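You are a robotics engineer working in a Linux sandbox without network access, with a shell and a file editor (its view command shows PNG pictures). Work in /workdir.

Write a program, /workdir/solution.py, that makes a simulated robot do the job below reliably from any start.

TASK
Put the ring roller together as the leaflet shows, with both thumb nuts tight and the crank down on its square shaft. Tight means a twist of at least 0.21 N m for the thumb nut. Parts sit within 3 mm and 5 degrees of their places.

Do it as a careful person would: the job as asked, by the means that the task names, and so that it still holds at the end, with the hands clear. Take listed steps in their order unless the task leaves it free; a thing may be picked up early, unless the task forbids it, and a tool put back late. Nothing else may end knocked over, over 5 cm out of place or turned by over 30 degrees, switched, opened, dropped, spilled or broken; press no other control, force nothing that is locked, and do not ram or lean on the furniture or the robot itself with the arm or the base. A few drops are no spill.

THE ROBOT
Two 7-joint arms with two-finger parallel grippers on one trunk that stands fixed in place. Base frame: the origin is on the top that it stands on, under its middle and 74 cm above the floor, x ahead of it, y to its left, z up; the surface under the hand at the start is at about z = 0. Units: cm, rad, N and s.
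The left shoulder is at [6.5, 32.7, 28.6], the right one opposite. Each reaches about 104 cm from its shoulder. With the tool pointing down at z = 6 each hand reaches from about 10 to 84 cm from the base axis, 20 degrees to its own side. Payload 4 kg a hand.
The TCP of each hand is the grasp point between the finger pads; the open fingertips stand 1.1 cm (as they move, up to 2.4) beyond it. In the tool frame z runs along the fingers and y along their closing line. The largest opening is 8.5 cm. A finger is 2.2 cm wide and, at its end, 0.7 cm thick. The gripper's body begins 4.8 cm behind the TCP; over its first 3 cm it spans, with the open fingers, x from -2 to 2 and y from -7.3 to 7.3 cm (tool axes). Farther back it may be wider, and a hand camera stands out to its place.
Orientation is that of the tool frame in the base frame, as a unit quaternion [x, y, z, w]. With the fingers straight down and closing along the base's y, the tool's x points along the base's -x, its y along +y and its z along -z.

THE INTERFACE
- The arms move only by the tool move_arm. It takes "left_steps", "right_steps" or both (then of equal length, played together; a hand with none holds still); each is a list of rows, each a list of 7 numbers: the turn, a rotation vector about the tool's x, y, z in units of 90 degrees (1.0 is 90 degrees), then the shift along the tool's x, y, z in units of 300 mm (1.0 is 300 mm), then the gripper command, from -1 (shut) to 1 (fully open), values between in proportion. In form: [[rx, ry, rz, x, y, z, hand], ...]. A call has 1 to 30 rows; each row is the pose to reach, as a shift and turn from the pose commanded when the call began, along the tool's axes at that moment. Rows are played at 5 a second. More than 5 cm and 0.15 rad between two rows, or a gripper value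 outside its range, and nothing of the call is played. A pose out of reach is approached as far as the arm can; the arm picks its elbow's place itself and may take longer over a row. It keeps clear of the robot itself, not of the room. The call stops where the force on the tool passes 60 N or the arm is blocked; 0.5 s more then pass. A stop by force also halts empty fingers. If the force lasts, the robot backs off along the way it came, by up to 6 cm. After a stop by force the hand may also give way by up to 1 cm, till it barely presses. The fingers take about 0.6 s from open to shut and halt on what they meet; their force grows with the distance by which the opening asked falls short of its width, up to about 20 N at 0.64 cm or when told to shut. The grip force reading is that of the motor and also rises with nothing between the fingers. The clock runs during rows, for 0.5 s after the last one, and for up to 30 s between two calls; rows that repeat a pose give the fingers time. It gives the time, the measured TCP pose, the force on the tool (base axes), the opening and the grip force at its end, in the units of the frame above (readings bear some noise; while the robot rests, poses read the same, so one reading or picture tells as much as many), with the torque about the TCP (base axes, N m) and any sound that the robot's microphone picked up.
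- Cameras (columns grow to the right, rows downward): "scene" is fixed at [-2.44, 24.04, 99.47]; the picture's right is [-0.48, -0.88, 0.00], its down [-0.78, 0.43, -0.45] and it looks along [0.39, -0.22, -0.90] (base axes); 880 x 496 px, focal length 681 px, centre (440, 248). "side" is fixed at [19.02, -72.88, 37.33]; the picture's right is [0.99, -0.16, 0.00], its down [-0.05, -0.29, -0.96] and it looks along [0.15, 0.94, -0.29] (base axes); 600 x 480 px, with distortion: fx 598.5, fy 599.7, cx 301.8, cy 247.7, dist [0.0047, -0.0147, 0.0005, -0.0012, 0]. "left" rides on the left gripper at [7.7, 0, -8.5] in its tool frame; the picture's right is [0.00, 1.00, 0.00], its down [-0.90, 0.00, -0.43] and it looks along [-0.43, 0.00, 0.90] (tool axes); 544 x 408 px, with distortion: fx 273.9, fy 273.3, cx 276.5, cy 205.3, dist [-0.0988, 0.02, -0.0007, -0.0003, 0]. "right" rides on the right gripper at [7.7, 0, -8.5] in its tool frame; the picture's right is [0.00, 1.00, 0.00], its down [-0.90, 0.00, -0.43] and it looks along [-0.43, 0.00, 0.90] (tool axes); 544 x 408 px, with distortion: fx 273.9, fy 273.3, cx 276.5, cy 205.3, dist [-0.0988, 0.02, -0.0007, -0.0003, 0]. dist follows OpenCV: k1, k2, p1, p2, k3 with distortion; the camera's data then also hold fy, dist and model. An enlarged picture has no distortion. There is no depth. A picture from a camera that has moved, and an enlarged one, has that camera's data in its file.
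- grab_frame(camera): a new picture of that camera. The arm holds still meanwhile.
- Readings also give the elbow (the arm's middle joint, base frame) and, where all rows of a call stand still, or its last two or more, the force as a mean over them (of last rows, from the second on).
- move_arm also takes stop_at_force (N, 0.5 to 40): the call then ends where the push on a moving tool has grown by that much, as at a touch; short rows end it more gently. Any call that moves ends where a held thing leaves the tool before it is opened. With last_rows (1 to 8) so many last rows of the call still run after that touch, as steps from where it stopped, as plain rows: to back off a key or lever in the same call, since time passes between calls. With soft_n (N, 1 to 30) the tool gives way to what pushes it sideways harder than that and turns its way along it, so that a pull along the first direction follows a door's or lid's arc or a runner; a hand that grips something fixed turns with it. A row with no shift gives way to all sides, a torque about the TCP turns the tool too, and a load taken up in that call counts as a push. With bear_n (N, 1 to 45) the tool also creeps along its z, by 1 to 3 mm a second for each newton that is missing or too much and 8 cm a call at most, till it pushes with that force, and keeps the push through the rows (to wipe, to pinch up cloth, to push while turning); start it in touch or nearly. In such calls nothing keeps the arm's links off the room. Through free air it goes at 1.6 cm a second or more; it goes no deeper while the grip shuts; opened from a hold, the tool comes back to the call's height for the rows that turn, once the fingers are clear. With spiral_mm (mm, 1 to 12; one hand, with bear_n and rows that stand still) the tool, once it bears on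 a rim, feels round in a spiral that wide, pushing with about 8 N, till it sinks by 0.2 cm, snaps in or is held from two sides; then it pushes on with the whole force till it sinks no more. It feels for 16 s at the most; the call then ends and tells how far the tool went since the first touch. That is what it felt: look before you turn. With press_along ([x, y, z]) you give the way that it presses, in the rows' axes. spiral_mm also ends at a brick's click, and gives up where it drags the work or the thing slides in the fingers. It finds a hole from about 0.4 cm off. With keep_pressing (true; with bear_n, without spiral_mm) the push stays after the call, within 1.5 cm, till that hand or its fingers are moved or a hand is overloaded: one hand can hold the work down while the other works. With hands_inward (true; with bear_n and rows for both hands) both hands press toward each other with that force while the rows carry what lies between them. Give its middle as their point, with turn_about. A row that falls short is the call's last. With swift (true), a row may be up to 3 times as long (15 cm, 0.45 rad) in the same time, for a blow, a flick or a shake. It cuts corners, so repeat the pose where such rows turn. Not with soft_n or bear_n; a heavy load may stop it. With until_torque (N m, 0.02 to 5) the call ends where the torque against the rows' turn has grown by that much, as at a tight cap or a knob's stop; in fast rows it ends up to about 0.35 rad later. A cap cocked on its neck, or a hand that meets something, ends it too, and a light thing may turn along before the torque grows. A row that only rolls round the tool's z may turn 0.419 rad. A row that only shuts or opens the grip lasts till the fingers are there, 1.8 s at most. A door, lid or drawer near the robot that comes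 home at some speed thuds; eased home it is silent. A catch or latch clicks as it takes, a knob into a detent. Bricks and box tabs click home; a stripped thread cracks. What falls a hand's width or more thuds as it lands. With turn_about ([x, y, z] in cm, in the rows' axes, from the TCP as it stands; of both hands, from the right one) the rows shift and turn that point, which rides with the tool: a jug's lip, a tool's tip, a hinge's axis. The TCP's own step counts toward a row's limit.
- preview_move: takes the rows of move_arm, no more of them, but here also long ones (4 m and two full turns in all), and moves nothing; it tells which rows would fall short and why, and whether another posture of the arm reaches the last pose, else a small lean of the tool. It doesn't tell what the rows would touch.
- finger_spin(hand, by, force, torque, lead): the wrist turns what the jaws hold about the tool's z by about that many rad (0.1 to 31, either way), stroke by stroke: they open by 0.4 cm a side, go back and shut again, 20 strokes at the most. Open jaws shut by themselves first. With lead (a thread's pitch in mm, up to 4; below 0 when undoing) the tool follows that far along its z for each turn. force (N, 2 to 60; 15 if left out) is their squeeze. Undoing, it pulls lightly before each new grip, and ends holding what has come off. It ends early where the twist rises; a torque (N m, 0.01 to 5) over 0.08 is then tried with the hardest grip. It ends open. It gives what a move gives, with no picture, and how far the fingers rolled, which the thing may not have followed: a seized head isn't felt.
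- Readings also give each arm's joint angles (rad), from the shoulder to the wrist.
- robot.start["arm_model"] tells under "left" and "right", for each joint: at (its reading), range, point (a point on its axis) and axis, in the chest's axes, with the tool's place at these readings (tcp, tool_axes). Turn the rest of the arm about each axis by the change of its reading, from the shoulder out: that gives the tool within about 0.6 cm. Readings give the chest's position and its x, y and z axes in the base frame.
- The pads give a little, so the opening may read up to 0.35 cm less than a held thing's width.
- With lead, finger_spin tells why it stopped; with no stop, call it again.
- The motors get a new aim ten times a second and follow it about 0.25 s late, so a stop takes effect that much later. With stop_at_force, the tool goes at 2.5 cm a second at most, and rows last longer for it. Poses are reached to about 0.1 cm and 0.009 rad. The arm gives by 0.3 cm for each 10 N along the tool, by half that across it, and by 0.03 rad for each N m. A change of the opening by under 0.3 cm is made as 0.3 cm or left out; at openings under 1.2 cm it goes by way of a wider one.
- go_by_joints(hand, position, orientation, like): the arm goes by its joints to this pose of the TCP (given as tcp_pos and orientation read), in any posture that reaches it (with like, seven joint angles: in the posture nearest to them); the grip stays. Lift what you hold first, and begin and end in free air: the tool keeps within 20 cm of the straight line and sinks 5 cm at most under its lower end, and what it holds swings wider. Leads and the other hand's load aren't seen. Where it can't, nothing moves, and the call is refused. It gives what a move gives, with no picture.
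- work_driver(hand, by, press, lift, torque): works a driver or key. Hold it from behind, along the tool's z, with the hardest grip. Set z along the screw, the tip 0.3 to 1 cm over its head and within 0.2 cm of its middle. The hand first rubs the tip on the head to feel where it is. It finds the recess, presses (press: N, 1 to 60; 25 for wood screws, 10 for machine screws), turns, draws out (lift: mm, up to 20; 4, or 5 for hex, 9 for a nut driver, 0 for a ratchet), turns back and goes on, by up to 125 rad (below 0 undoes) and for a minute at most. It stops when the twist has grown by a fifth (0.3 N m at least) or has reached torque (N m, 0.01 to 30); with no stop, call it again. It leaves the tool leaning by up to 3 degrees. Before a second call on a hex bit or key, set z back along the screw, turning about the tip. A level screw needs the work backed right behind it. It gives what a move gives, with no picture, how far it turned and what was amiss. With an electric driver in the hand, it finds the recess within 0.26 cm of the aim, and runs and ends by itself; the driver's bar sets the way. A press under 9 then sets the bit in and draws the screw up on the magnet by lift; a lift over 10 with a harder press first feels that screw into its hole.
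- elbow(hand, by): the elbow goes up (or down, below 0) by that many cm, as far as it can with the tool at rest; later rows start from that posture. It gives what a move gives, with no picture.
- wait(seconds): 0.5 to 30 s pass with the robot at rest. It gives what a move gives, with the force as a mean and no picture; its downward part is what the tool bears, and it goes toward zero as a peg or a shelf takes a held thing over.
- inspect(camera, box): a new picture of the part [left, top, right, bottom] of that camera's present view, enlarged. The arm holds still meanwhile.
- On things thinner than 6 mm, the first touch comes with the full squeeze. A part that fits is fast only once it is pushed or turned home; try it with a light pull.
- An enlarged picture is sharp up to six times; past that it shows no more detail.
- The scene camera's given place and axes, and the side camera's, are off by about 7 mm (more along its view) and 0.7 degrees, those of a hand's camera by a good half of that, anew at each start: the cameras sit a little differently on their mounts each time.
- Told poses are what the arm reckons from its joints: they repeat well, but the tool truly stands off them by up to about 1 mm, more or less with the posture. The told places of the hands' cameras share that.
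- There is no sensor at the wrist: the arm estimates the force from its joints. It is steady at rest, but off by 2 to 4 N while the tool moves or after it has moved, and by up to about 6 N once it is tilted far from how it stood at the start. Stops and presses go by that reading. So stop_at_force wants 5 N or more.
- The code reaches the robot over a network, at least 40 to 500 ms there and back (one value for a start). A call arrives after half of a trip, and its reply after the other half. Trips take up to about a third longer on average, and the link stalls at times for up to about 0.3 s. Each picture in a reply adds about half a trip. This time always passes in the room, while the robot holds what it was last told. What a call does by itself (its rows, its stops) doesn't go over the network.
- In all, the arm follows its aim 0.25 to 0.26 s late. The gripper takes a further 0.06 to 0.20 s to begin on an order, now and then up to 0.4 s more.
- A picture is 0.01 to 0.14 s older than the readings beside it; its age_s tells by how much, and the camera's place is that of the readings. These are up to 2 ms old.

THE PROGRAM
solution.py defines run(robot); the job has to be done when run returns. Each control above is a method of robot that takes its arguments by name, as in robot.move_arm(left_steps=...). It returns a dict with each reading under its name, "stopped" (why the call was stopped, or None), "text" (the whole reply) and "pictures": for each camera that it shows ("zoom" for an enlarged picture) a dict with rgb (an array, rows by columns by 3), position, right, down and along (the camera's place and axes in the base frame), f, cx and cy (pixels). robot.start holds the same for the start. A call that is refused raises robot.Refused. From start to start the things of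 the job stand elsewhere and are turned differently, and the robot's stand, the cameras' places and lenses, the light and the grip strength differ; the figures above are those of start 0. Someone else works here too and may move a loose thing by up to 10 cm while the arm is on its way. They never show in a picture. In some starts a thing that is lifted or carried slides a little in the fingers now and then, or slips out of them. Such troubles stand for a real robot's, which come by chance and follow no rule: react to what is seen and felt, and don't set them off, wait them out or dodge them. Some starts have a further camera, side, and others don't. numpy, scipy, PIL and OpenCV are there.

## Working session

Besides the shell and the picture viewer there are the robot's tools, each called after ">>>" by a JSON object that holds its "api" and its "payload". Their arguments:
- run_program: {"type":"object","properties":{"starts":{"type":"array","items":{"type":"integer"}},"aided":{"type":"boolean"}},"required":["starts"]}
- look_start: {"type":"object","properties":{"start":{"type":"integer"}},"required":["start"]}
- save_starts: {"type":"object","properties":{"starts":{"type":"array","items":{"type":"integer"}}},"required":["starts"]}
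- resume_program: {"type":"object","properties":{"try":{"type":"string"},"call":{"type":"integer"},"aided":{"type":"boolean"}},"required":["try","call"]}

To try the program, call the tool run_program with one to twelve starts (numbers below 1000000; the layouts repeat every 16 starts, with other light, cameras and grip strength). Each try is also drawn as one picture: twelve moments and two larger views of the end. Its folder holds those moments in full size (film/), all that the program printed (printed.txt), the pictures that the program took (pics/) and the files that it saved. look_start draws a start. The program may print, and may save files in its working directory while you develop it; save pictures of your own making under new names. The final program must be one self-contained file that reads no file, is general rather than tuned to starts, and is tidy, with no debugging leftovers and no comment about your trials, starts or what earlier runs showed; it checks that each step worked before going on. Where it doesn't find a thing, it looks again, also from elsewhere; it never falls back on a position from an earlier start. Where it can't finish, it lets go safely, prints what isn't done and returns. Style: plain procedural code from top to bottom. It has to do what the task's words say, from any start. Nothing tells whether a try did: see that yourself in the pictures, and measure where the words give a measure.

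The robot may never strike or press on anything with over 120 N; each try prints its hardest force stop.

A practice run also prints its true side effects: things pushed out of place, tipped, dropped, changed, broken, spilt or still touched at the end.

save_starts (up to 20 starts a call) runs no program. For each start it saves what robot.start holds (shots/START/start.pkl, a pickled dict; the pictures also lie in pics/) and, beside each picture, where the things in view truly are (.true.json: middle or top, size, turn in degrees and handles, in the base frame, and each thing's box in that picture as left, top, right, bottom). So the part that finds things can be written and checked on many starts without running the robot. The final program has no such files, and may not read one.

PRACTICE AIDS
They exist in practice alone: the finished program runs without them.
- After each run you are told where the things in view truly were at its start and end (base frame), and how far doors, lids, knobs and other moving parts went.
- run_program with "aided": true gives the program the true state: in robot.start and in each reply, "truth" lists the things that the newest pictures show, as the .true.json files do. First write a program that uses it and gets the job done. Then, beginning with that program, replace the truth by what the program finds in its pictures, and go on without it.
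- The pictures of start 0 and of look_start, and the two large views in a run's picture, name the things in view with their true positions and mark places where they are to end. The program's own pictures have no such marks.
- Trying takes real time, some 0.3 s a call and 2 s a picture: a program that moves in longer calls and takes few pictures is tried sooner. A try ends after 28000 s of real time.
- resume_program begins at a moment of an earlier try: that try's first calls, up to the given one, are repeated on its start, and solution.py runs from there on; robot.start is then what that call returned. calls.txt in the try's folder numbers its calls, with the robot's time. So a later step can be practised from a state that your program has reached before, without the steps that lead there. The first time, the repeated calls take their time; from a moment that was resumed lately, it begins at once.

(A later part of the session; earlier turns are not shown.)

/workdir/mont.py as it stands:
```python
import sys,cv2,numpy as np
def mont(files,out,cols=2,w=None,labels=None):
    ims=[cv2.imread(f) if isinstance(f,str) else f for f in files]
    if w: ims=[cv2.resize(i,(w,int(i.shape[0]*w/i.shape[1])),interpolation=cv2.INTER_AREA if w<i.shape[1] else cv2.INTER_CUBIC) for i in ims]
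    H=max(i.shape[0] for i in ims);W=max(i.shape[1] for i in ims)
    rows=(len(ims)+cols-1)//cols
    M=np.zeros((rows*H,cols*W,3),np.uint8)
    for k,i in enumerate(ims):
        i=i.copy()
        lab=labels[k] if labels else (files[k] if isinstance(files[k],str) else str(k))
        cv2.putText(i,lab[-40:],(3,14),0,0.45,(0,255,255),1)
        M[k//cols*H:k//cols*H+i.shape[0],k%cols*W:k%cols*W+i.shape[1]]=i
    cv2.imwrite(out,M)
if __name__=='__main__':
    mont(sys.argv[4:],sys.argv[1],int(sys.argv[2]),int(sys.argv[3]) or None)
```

View /workdir/v/a.png

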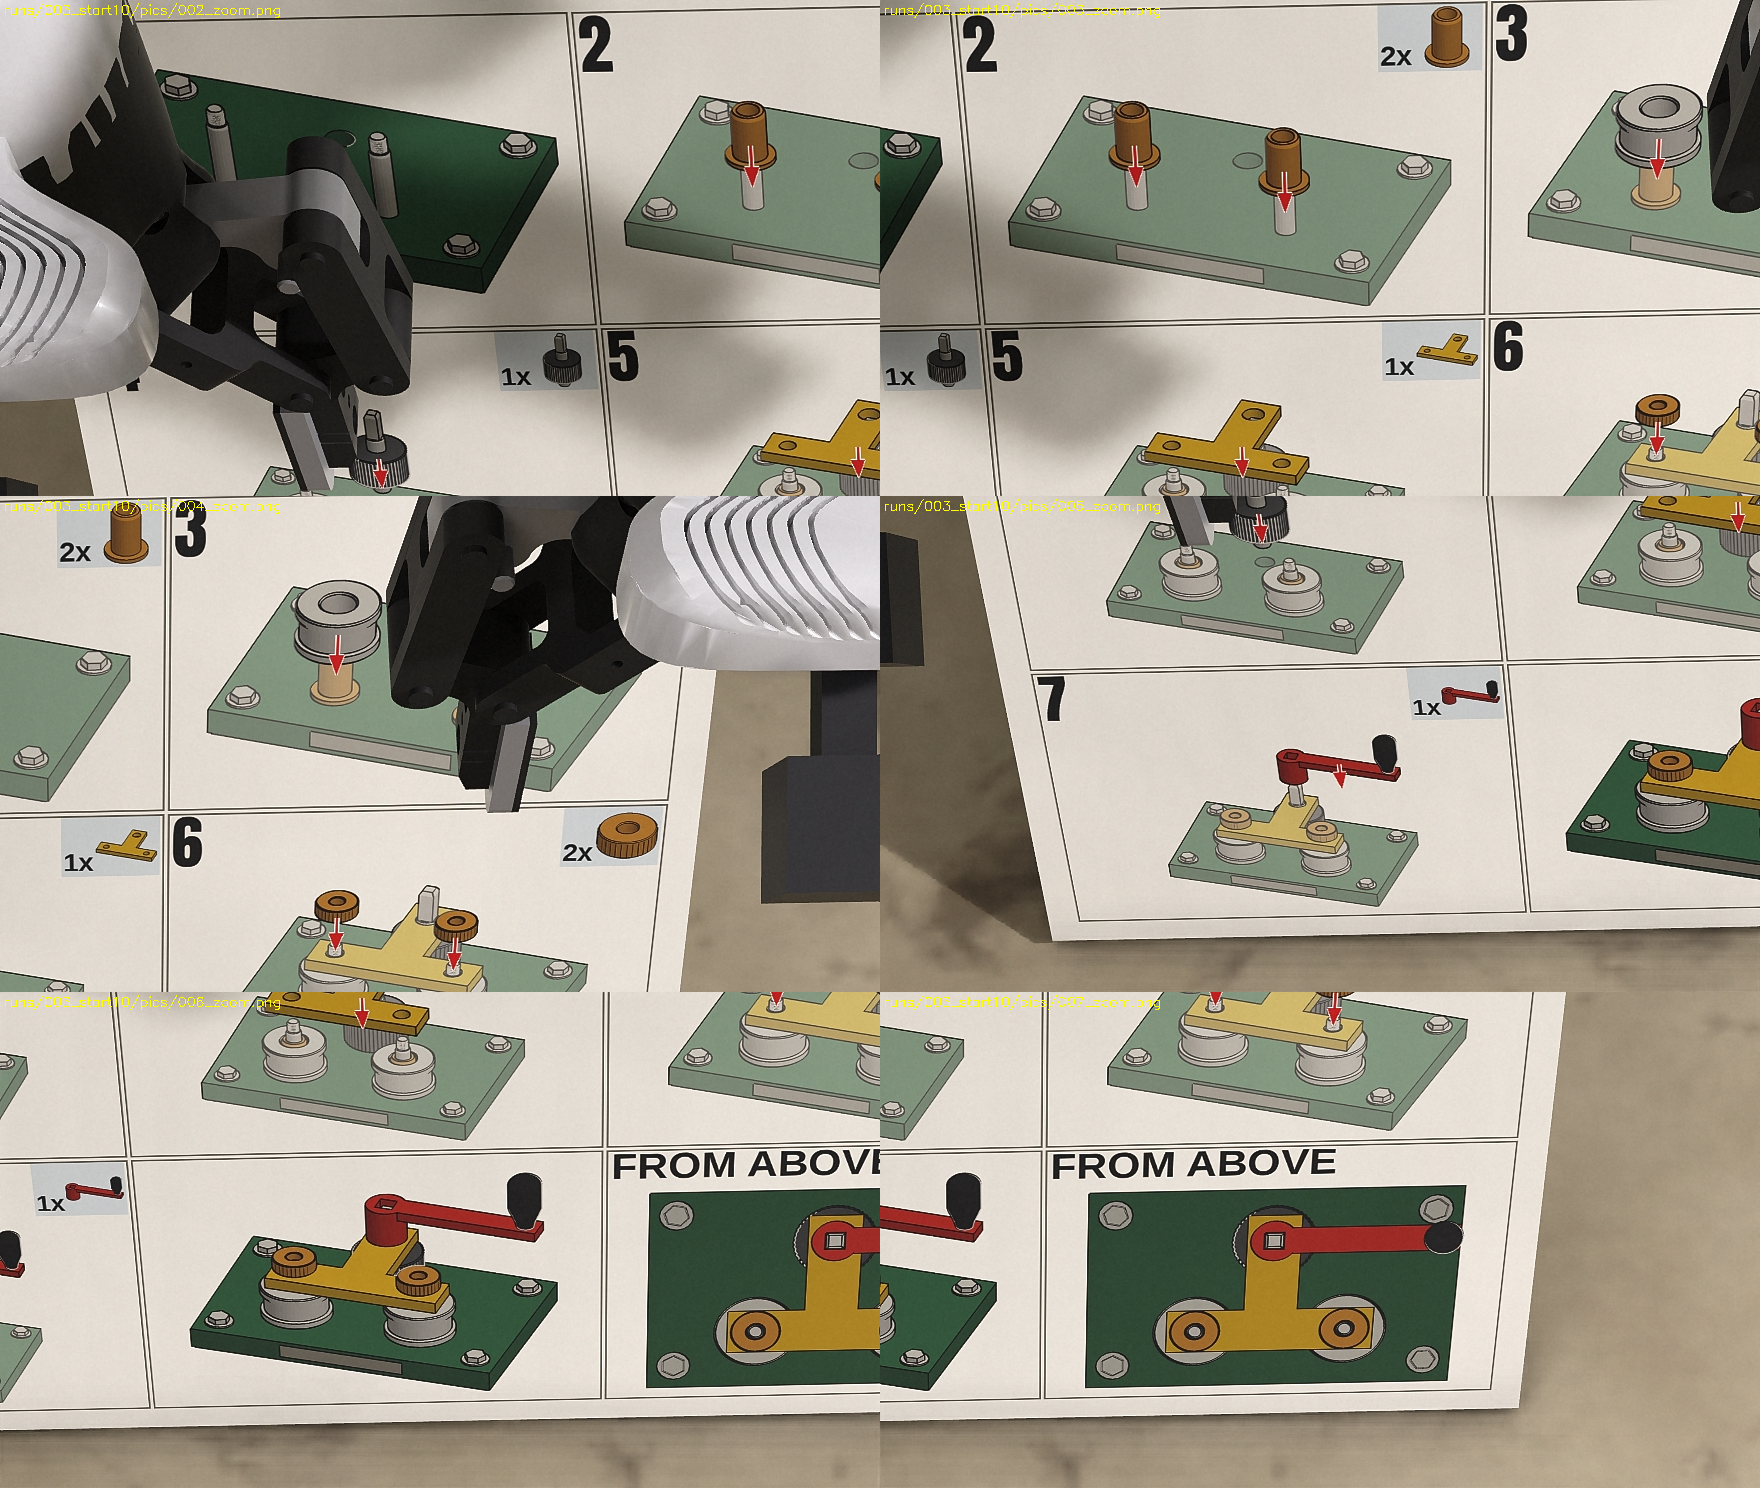

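View /workdir/runs/003_start10/film.png

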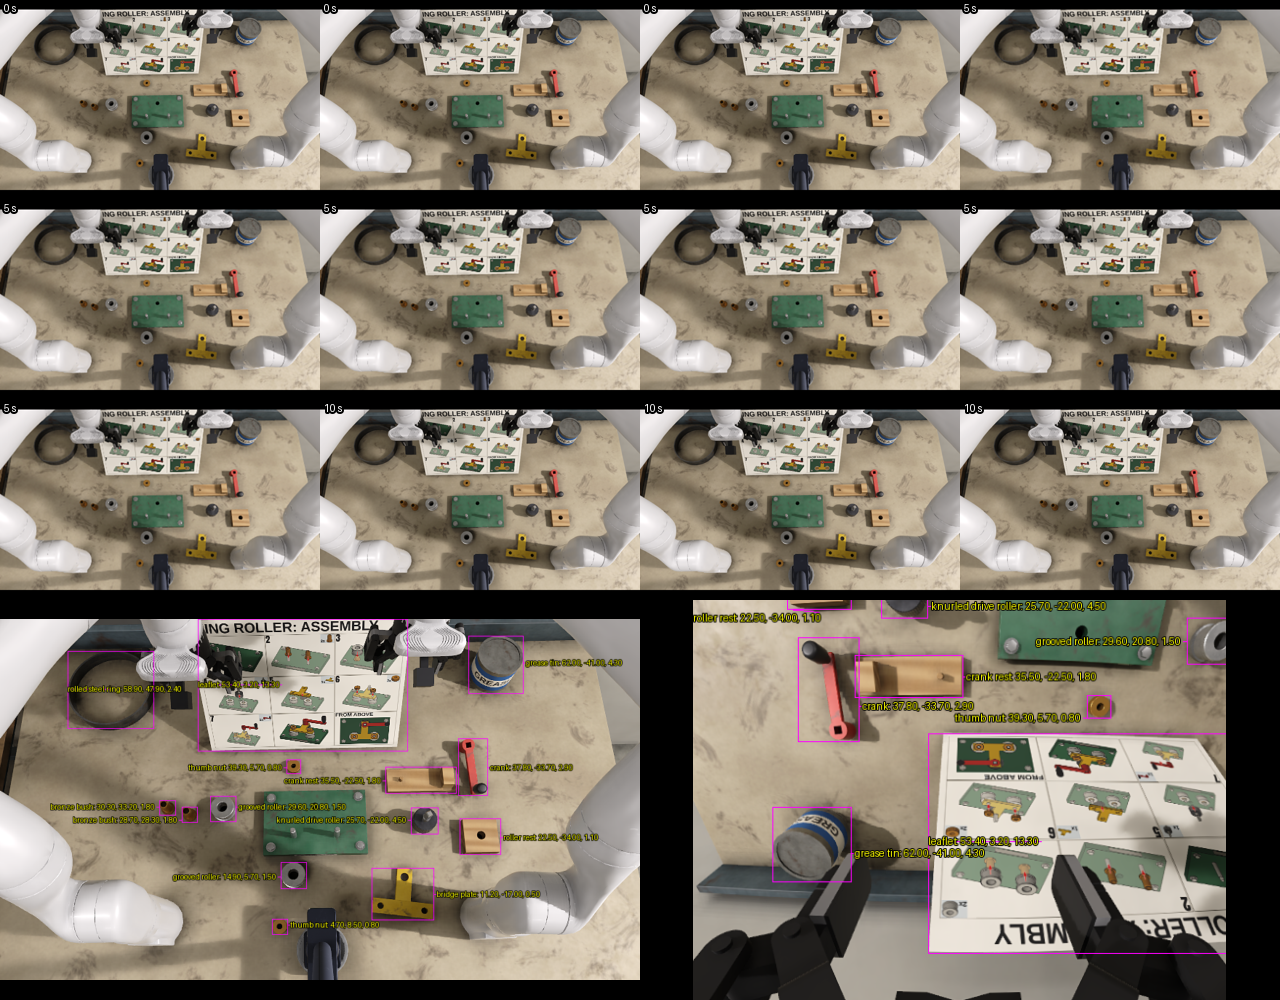

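```bash
cd /workdir; mkdir -p dev; cat > dev/m0.py <<'E'
import numpy as np, cv2, pickle, math
from scipy.spatial.transform import Rotation as Rot
S={}
def init(robot):
    S['robot']=robot; S['r']=robot.start; S['cmd']={}; S['grip']={}; S['pics']=[]
    for h in ('left','right'):
        S['cmd'][h]=pose(h); S['grip'][h]=1.0 if robot.start[h+'_gripper_width']>8.2 else -1.0
def pose(h):
    r=S['r']; T=np.eye(4); T[:3,:3]=Rot.from_quat(r[h+'_orientation']).as_matrix(); T[:3,3]=r[h+'_tcp_pos']; return T
def mk(p,R=None):
    T=np.eye(4);T[:3,3]=p
    if R is not None:T[:3,:3]=R
    return T
def down(yaw=0,pitch=0,roll=0):
    return Rot.from_euler('z',yaw,degrees=True).as_matrix()@np.diag([-1.,1,-1])@Rot.from_euler('yx',[pitch,roll],degrees=True).as_matrix()
def interp(A,B,step=4.5,ang=0.14):
    rv=Rot.from_matrix(A[:3,:3].T@B[:3,:3]).as_rotvec(); d=B[:3,3]-A[:3,3]
    n=max(1,int(np.ceil(max(np.linalg.norm(d)/step,np.linalg.norm(rv)/ang))))
    return [mk(A[:3,3]+d*k/n,A[:3,:3]@Rot.from_rotvec(rv*k/n).as_matrix()) for k in range(1,n+1)]
def rows(A,Ts,g):
    out=[]
    for T in Ts:
        D=np.linalg.inv(A)@T
        out.append([float(x) for x in (*(Rot.from_matrix(D[:3,:3]).as_rotvec()/(np.pi/2)),*(D[:3,3]/30),g)])
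    return out
def go(h,*Ts,g=None,step=4.5,ang=0.14,hold=1,**kw):
    if g is not None: S['grip'][h]=g
    path=[];A=S['cmd'][h]
    for T in Ts: path+=interp(A,T,step,ang);A=T
    path+=[A]*hold
    while path:
        n=18
        part,path=path[:n],path[n:]
        r=S['robot'].move_arm(**{h+'_steps':rows(S['cmd'][h],part,S['grip'][h])},**kw); S['r']=r
        S['cmd'][h]=part[-1]
        if r['stopped'] or np.linalg.norm(pose(h)[:3,3]-part[-1][:3,3])>1.0:
            print('STOP',r['stopped'],pose(h)[:3,3],part[-1][:3,3]); print(other(r)); S['cmd'][h]=pose(h); break
    return r
def other(r):
    return [l for l in r['text'].split('\n') if not l.startswith(('left_','right_','chest','clock'))]
def snap(cam,box=None,tag=''):
    r=S['robot'].grab_frame(camera=cam) if box is None else S['robot'].inspect(camera=cam,box=[int(b) for b in box])
    p=dict(r['pictures'][cam if box is None else 'zoom']); p['cam']=cam;p['tag']=tag;p['truth']=r.get('truth');p['T']={h:pose(h) for h in('left','right')};p['w']={h:S['r'][h+'_gripper_width'] for h in('left','right')}
    S['pics'].append(p); return p
def save():
    pickle.dump(S['pics'],open('pics.pkl','wb'))
def proj(p,X):
    d=np.atleast_2d(X)-p['position']; c=np.stack([d@p['right'],d@p['down'],d@p['along']],1)
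    x=c[:,0]/c[:,2];y=c[:,1]/c[:,2]
    if 'dist' in p:
        k1,k2,p1,p2,k3=p['dist'];r2=x*x+y*y;f=1+k1*r2+k2*r2*r2
        x,y=x*f+2*p1*x*y+p2*(r2+2*x*x),y*f+p1*(r2+2*y*y)+2*p2*x*y
    return np.stack([p['cx']+p['f']*x,p['cy']+p.get('fy',p['f'])*y],1)
CAM=np.eye(4);CAM[:3,0]=[0,1,0];CAM[:3,1]=[-.902,0,-.4317];CAM[:3,2]=[-.4317,0,.902];CAM[:3,3]=[7.7,0,-8.5]
def look_pose(target,yaw,elev,dist):
    "camera looks at target from the side given by yaw (0: from the robot), elev degrees from vertical"
    R=down(yaw,-(elev-25.57))
    a=R@CAM[:3,2]
    c=np.array(target)-a*dist
    return mk(c-R@CAM[:3,3],R)
def zoom_at(h,X,size,tag=''):
    C=pose(h)@CAM; d=np.linalg.inv(C)@np.r_[X,1]
    u=276.5+273.9*d[0]/d[2];v=205.3+273.9*d[1]/d[2];s=273.9*size/d[2]/2
    return snap(h,[max(0,u-s*4/3),max(0,v-s),min(544,u+s*4/3),min(408,v+s)],tag)
E
cat > solution.py <<'E'
import sys; sys.path.insert(0,'/workdir/dev')
from m0 import *
def run(robot):
    init(robot)
    go('left',mk([30,35,30],down()))
    h='right'
    c=[26,0.5,3]
    for yaw,el in ((0,25),(0,0),(50,45),(100,30),(150,25),(90,62)):
        T=look_pose(c,yaw,el,30); print(T[:3,3]); r=go(h,T); print(other(r),pose(h)[:3,3],r['right_joint angles'])
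        snap(h,tag='plate'); zoom_at(h,c,20,'plate'); zoom_at(h,[23.3,5,5],8,'postL'); zoom_at(h,[23.1,-4,5],8,'postR'); zoom_at(h,[30.3,0.5,1.5],8,'hole')
    go(h,mk([25,-10,25],down(90)))
    for name,c,sz in (('drive',[25.7,-22,4.5],11),('crank',[37.8,-33.7,3],15),('bridge',[11.2,-17,.5],15)):
        for yaw,el in ((90,0),(90,45),(90,70)) if name!='bridge' else ((150,0),(150,40)):
            T=look_pose(c,yaw,el,28); r=go(h,T); print(name,other(r),pose(h)[:3,3],T[:3,3],r['right_joint angles'])
            zoom_at(h,c,sz,name)
        go(h,mk([25,-20,25],down(90)))
    go(h,mk([35,-20,20],down(0)))
    p=robot.start['pictures']['side']; u,v=proj(p,[35,-20,28])[0]; snap('side',[max(0,u-130),max(0,v-130),min(600,u+130),min(480,v+130)],'grip')
    go(h,mk([35,-20,20],down(90)))
    snap('side',[max(0,u-130),max(0,v-130),min(600,u+130),min(480,v+130)],'grip')
    go(h,mk([35,-20,20],down(90)),g=-1,hold=4)
    snap('side',[max(0,u-130),max(0,v-130),min(600,u+130),min(480,v+130)],'grip')
    h='left'
    for name,c,sz in (('bush',[29.5,30.7,1.8],9),('roller',[29.6,20.8,1.5],7),('nut',[39.3,5.7,.8],5)):
        for yaw,el in ((0,0),(0,40),(-30,60)):
            T=look_pose(c,yaw,el,26); r=go(h,T); print(name,other(r),pose(h)[:3,3],T[:3,3],r['left_joint angles'])
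            zoom_at(h,c,sz,name)
    save()
E
python3 - <<'E'
import sys; sys.path.insert(0,'/workdir/dev')
from m0 import *
for c,d in (([26,0.5,3],30),([25.7,-22,4.5],28)):
  for yaw,el in ((0,25),(0,0),(50,45),(100,30),(150,25),(90,62),(90,70),(0,60)):
    T=look_pose(c,yaw,el,d);print(yaw,el,T[:3,3].round(1),T[:3,2].round(2),(T@CAM)[:3,3].round(1))
E
```

```text
0 25 [20.9  0.5 21.6] [-0.01  0.   -1.  ] [13.3  0.5 30.2]
0 0 [29.3  0.5 22. ] [-0.43  0.   -0.9 ] [26.   0.5 33. ]
50 45 [18.8 -8.  18.8] [ 0.21  0.25 -0.94] [ 12.4 -15.8  24.2]
100 30 [27.2 -6.1 21.1] [-0.01  0.08 -1.  ] [ 28.6 -14.3  29. ]
150 25 [30.4 -2.  21.6] [ 0.01 -0.   -1.  ] [37.  -5.8 30.2]
90 62 [ 26.  -14.7  14.8] [ 0.    0.59 -0.8 ] [ 26.  -26.   17.1]
90 70 [ 26.  -16.2  12.6] [ 0.    0.7  -0.71] [ 26.  -27.7  13.3]
0 60 [11.2  0.5 15.3] [ 0.57  0.   -0.82] [ 0.   0.5 18. ]
0 25 [ 21.5 -22.   21.3] [-0.01  0.   -1.  ] [ 13.9 -22.   29.9]
0 0 [ 29.  -22.   21.5] [-0.43  0.   -0.9 ] [ 25.7 -22.   32.5]
50 45 [ 19.5 -29.4  18.8] [ 0.21  0.25 -0.94] [ 13.  -37.2  24.3]
100 30 [ 26.7 -27.6  20.9] [-0.01  0.08 -1.  ] [ 28.1 -35.8  28.7]
150 25 [ 29.4 -24.1  21.3] [ 0.01 -0.   -1.  ] [ 36.  -27.9  29.9]
90 62 [ 25.7 -35.5  15.4] [ 0.    0.59 -0.8 ] [ 25.7 -46.7  17.6]
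90 70 [ 25.7 -36.9  13.4] [ 0.    0.7  -0.71] [ 25.7 -48.3  14.1]
0 60 [ 12.6 -22.   15.8] [ 0.57  0.   -0.82] [  1.5 -22.   18.5]
```

```bash
cd /workdir; sed -i 's/for yaw,el in ((0,0),(0,40),(-30,60)):/for yaw,el in ((60,0),(60,40),(60,62)):/; s/go(h,mk(\[35,-20,20\],down(90)),g=-1,hold=4)/go(h,mk([35,-20,20],down(90)),g=-1,hold=4); snap(h,tag="shut")/; s/^    h=.left.$/    go(h,mk([35,-35,25],down(90)));h="left"/' solution.py; time python3 -c "import solution"
```

```text
real	0m0.581s
user	0m0.648s
sys	0m0.089s
```

>>> {"api": "run_program", "payload": {"starts": [10], "aided": true}}

```text
start 10: the program ran to its end; ended at 113 s after 83 calls; force stops 0; side effects: none; picture: runs/005_start10/film.png
truly, at the start (base frame, cm): bronze bush middle [28.7, 28.3, 1.8], turned -164.0 degrees; grooved roller middle [14.9, 5.7, 1.5], turned 143.0 degrees; bronze bush middle [30.3, 33.2, 1.8], turned -172.0 degrees; grooved roller middle [29.6, 20.8, 1.5], turned -92.0 degrees; knurled drive roller middle [25.7, -22.0, 4.5], turned -155.0 degrees; bridge plate middle [11.2, -17.0, 0.5], turned -98.0 degrees; crank middle [37.8, -33.7, 2.9], turned -173.0 degrees; thumb nut middle [39.3, 5.7, 0.8], turned -162.0 degrees; thumb nut middle [4.7, 8.5, 0.8], turned 134.0 degrees; leaflet middle [53.4, 3.2, 13.3], turned -90.0 degrees; crank rest middle [35.5, -22.5, 1.8], turned -90.0 degrees; roller rest middle [22.5, -34.0, 1.1], turned -90.0 degrees; rolled steel ring middle [58.9, 47.9, 2.4], turned -79.0 degrees; grease tin middle [62.0, -41.0, 4.3], turned -102.0 degrees; rolled steel ring middle [59.0, 48.0, 0.8], turned -90.0 degrees
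truly, at the end (base frame, cm): bronze bush middle [28.7, 28.3, 1.8], turned -164.0 degrees; grooved roller middle [14.9, 5.7, 1.5], turned 143.0 degrees; bronze bush middle [30.3, 33.2, 1.8], turned -172.0 degrees; grooved roller middle [29.6, 20.8, 1.5], turned -92.0 degrees; knurled drive roller middle [25.7, -22.0, 4.5], turned -155.0 degrees; bridge plate middle [11.2, -17.0, 0.5], turned -98.0 degrees; crank middle [37.8, -33.7, 2.9], turned -173.0 degrees; thumb nut middle [39.3, 5.7, 0.8], turned -162.0 degrees; thumb nut middle [4.7, 8.5, 0.8], turned 134.0 degrees; leaflet middle [53.4, 3.2, 13.3], turned -90.0 degrees; crank rest middle [35.5, -22.5, 1.8], turned -90.0 degrees; roller rest middle [22.5, -34.0, 1.1], turned -90.0 degrees; grease tin middle [62.0, -41.0, 4.3], turned -102.0 degrees
e [ 16.7  -18.81  18.73] [ 18.49602893 -21.21236427  15.6340186 ]
["right hand out of reach, approached as far as the arm can: row 3 (row 3: the arm would meet the robot's body; short by 1.6 cm and 0.157 rad)", "right joints allow a turn about the tool's z of: [0.873, 0.0]"]
bridge ["right hand out of reach, approached as far as the arm can: row 3 (row 3: the arm would meet the robot's body; short by 1.6 cm and 0.157 rad)", "right joints allow a turn about the tool's z of: [0.873, 0.0]"] [ 16.7  -18.81  18.73] [ 18.49602893 -21.21236427  15.6340186 ] [2.971, -0.906, 0.949, 2.45, 0.717, 1.454, 3.053]
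STOP None [ 34.91 -31.08  23.73] [ 35. -35.  25.]
['right hand out of reach, approached as far as the arm can: row 4 (row 4: joint 6, 7 at its end (1 is at the shoulder); short by 4.1 cm and 0.0 rad)', "right joints allow a turn about the tool's z of: [6.283, 0.0]"]
bush ["left joints allow a turn about the tool's z of: [0.175, -6.283]"] [31.19 33.53 16.81] [31.13722493 33.53575676 16.80867309] [0.227, 0.389, 0.777, 2.122, -0.508, 1.211, 2.957]
bush ["left joints allow a turn about the tool's z of: [1.92, -6.283]"] [25.91 24.51 15.34] [25.93049251 24.51743167 15.40208641] [1.218, 0.07, 0.503, 2.438, 0.326, 0.714, 1.126]
bush ["left joints allow a turn about the tool's z of: [3.84, -2.269]"] [23.59 20.55 11.71] [23.64269466 20.55484955 11.73731282] [1.646, 0.49, 0.482, 2.344, 0.393, 0.794, 0.583]
roller ["left joints allow a turn about the tool's z of: [2.793, -6.283]"] [31.26 23.6  16.57] [31.23722493 23.63575676 16.50867309] [0.044, 0.293, 0.143, 2.169, -0.476, 1.014, 2.519]
roller ["left joints allow a turn about the tool's z of: [2.269, -4.887]"] [26.04 14.6  15.1 ] [26.03049251 14.61743167 15.10208641] [1.285, 0.241, 0.346, 2.231, 0.213, 0.798, 0.99]
roller ["left joints allow a turn about the tool's z of: [3.491, -1.92]"] [23.66 10.68 11.41] [23.74269466 10.65484955 11.43731282] [1.614, 0.607, 0.368, 2.039, 0.302, 0.995, 0.611]
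nut ["left joints allow a turn about the tool's z of: [2.443, -5.76]"] [40.98  8.59 15.88] [40.93722493  8.53575676 15.80867309] [0.113, 0.532, -0.26, 1.803, -0.387, 0.941, 2.002]
nut ["left joints allow a turn about the tool's z of: [2.793, -5.236]"] [35.7  -0.51 14.39] [35.73049251 -0.48256833 14.40208641] [1.14, 0.579, 0.22, 1.667, 0.126, 1.012, 1.072]
nut ["left joints allow a turn about the tool's z of: [2.618, -3.665]"] [33.35 -4.46 10.78] [33.44269466 -4.44515045 10.73731282] [1.412, 0.881, 0.307, 1.401, 0.279, 1.293, 0.794]
```

```bash
cd /workdir; cut -c1-260 runs/005_start10/printed.txt | head -24; python3 - <<'E'
import pickle,sys
sys.path.insert(0,'.')
from mont import mont
P=pickle.load(open('runs/005_start10/pics.pkl','rb'))
print([(i,p['tag']) for i,p in enumerate(P)])
def m(ids,out,cols): mont([P[i]['rgb'][:,:,::-1] for i in ids],out,cols,None,[f"{i} {P[i]['tag']}" for i in ids])
m([0,1,2,3,4,6,11,26,27],'v/a.png',3)
m(range(30,42),'v/b.png',3)
m(range(42,51),'v/c.png',3)
E
```

```text
[20.93389867  0.5        21.61131963]
["right joints allow a turn about the tool's z of: [5.236, -2.269]"] [20.9   0.49 21.61] [0.532, 0.351, -0.799, 1.868, 0.283, 1.045, 1.696]
[29.27403647  0.5        22.00861084]
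["right joints allow a turn about the tool's z of: [6.283, -1.92]"] [29.33  0.45 21.93] [0.264, 0.691, -0.82, 1.494, 0.11, 1.386, 2.094]
[18.84832947 -8.02302904 18.75621102]
["right joints allow a turn about the tool's z of: [4.363, -0.175]"] [18.85 -8.01 18.73] [0.033, -0.147, -1.016, 2.438, -0.148, 0.45, 3.068]
[27.15804349 -6.06759099 21.09895811]
["right joints allow a turn about the tool's z of: [6.283, -0.175]"] [27.18 -6.04 21.1 ] [2.936, -0.817, 1.401, 2.044, 0.829, 1.293, 3.061]
[30.38737245 -2.03305066 21.61131963]
STOP None [27.86 -5.2  21.19] [30.38737245 -2.03305066 21.61131963]
['right hand out of reach, approached as far as the arm can: row 2 (row 2: joint 1, 7 at its end (1 is at the shoulder); short by 0.4 cm and 0.052 rad)', "right joints allow a turn about the tool's z of: [6.283, 0.0]"]
['right hand out of reach, approached as far as the arm can: row 2 (row 2: joint 1, 7 at its end (1 is at the shoulder); short by 0.4 cm and 0.052 rad)', "right joints allow a turn about the tool's z of: [6.283, 0.0]"] [27.86 -5.2  21.19] [3.06, -1.063, 1.229,
[ 26.         -14.74654017  14.81480486]
STOP None [ 26.25 -13.31  15.8 ] [ 26.         -14.74654017  14.81480486]
['right hand out of reach, approached as far as the arm can: row 5 (row 5: joint 4 at its end (1 is at the shoulder); short by 1.8 cm and 0.105 rad)', "right joints allow a turn about the tool's z of: [6.283, -0.524]"]
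['right hand out of reach, approached as far as the arm can: row 5 (row 5: joint 4 at its end (1 is at the shoulder); short by 1.8 cm and 0.105 rad)', "right joints allow a turn about the tool's z of: [6.283, -0.524]"] [ 26.25 -13.31  15.8 ] [2.48, -1.405, 0.9
drive ["right joints allow a turn about the tool's z of: [0.175, 0.0]"] [ 25.99 -18.68  21.61] [ 25.7        -18.72575684  21.50864197] [3.058, -0.707, 1.602, 2.058, 0.686, 1.614, 2.932]
STOP None [ 25.83 -28.91  19.43] [ 25.7        -31.71168653  18.84216561]
["right hand out of reach, approached as far as the arm can: row 5 (row 5: the arm would meet the robot's body; short by 0.7 cm and 0.035 rad)", "right joints allow a turn about the tool's z of: [6.283, 0.0]"]
drive ["right hand out of reach, approached as far as the arm can: row 5 (row 5: the arm would meet the robot's body; short by 0.7 cm and 0.035 rad)", "right joints allow a turn about the tool's z of: [6.283, 0.0]"] [ 25.83 -28.91  19.43] [ 25.7        -31.711
STOP None [ 25.84 -28.98  19.33] [ 25.7        -36.86303823  13.3940803 ]
["right hand out of reach, approached as far as the arm can: row 1 (row 1: the arm would meet the robot's body; short by 1.9 cm and 0.105 rad)", "right joints allow a turn about the tool's z of: [6.283, 0.0]"]
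drive ["right hand out of reach, approached as far as the arm can: row 1 (row 1: the arm would meet the robot's body; short by 1.9 cm and 0.105 rad)", "right joints allow a turn about the tool's z of: [6.283, 0.0]"] [ 25.84 -28.98  19.33] [ 25.7        -36.863
crank ["right joints allow a turn about the tool's z of: [6.283, 0.0]"] [ 37.76 -30.49  20.02] [ 37.8        -30.42575684  20.00864197] [2.691, -1.124, 1.33, 2.032, 1.028, 2.018, 3.067]
[(0, 'plate'), (1, 'plate'), (2, 'postL'), (3, 'postR'), (4, 'hole'), (5, 'plate'), (6, 'plate'), (7, 'postL'), (8, 'postR'), (9, 'hole'), (10, 'plate'), (11, 'plate'), (12, 'postL'), (13, 'postR'), (14, 'hole'), (15, 'plate'), (16, 'plate'), (17, 'postL'), (18, 'postR'), (19, 'hole'), (20, 'plate'), (21, 'plate'), (22, 'postL'), (23, 'postR'), (24, 'hole'), (25, 'plate'), (26, 'plate'), (27, 'postL'), (28, 'postR'), (29, 'hole'), (30, 'drive'), (31, 'drive'), (32, 'drive'), (33, 'crank'), (34, 'crank'), (35, 'crank'), (36, 'bridge'), (37, 'bridge'), (38, 'grip'), (39, 'grip'), (40, 'shut'), (41, 'grip'), (42, 'bush'), (43, 'bush'), (44, 'bush'), (45, 'roller'), (46, 'roller'), (47, 'roller'), (48, 'nut'), (49, 'nut'), (50, 'nut')]
```

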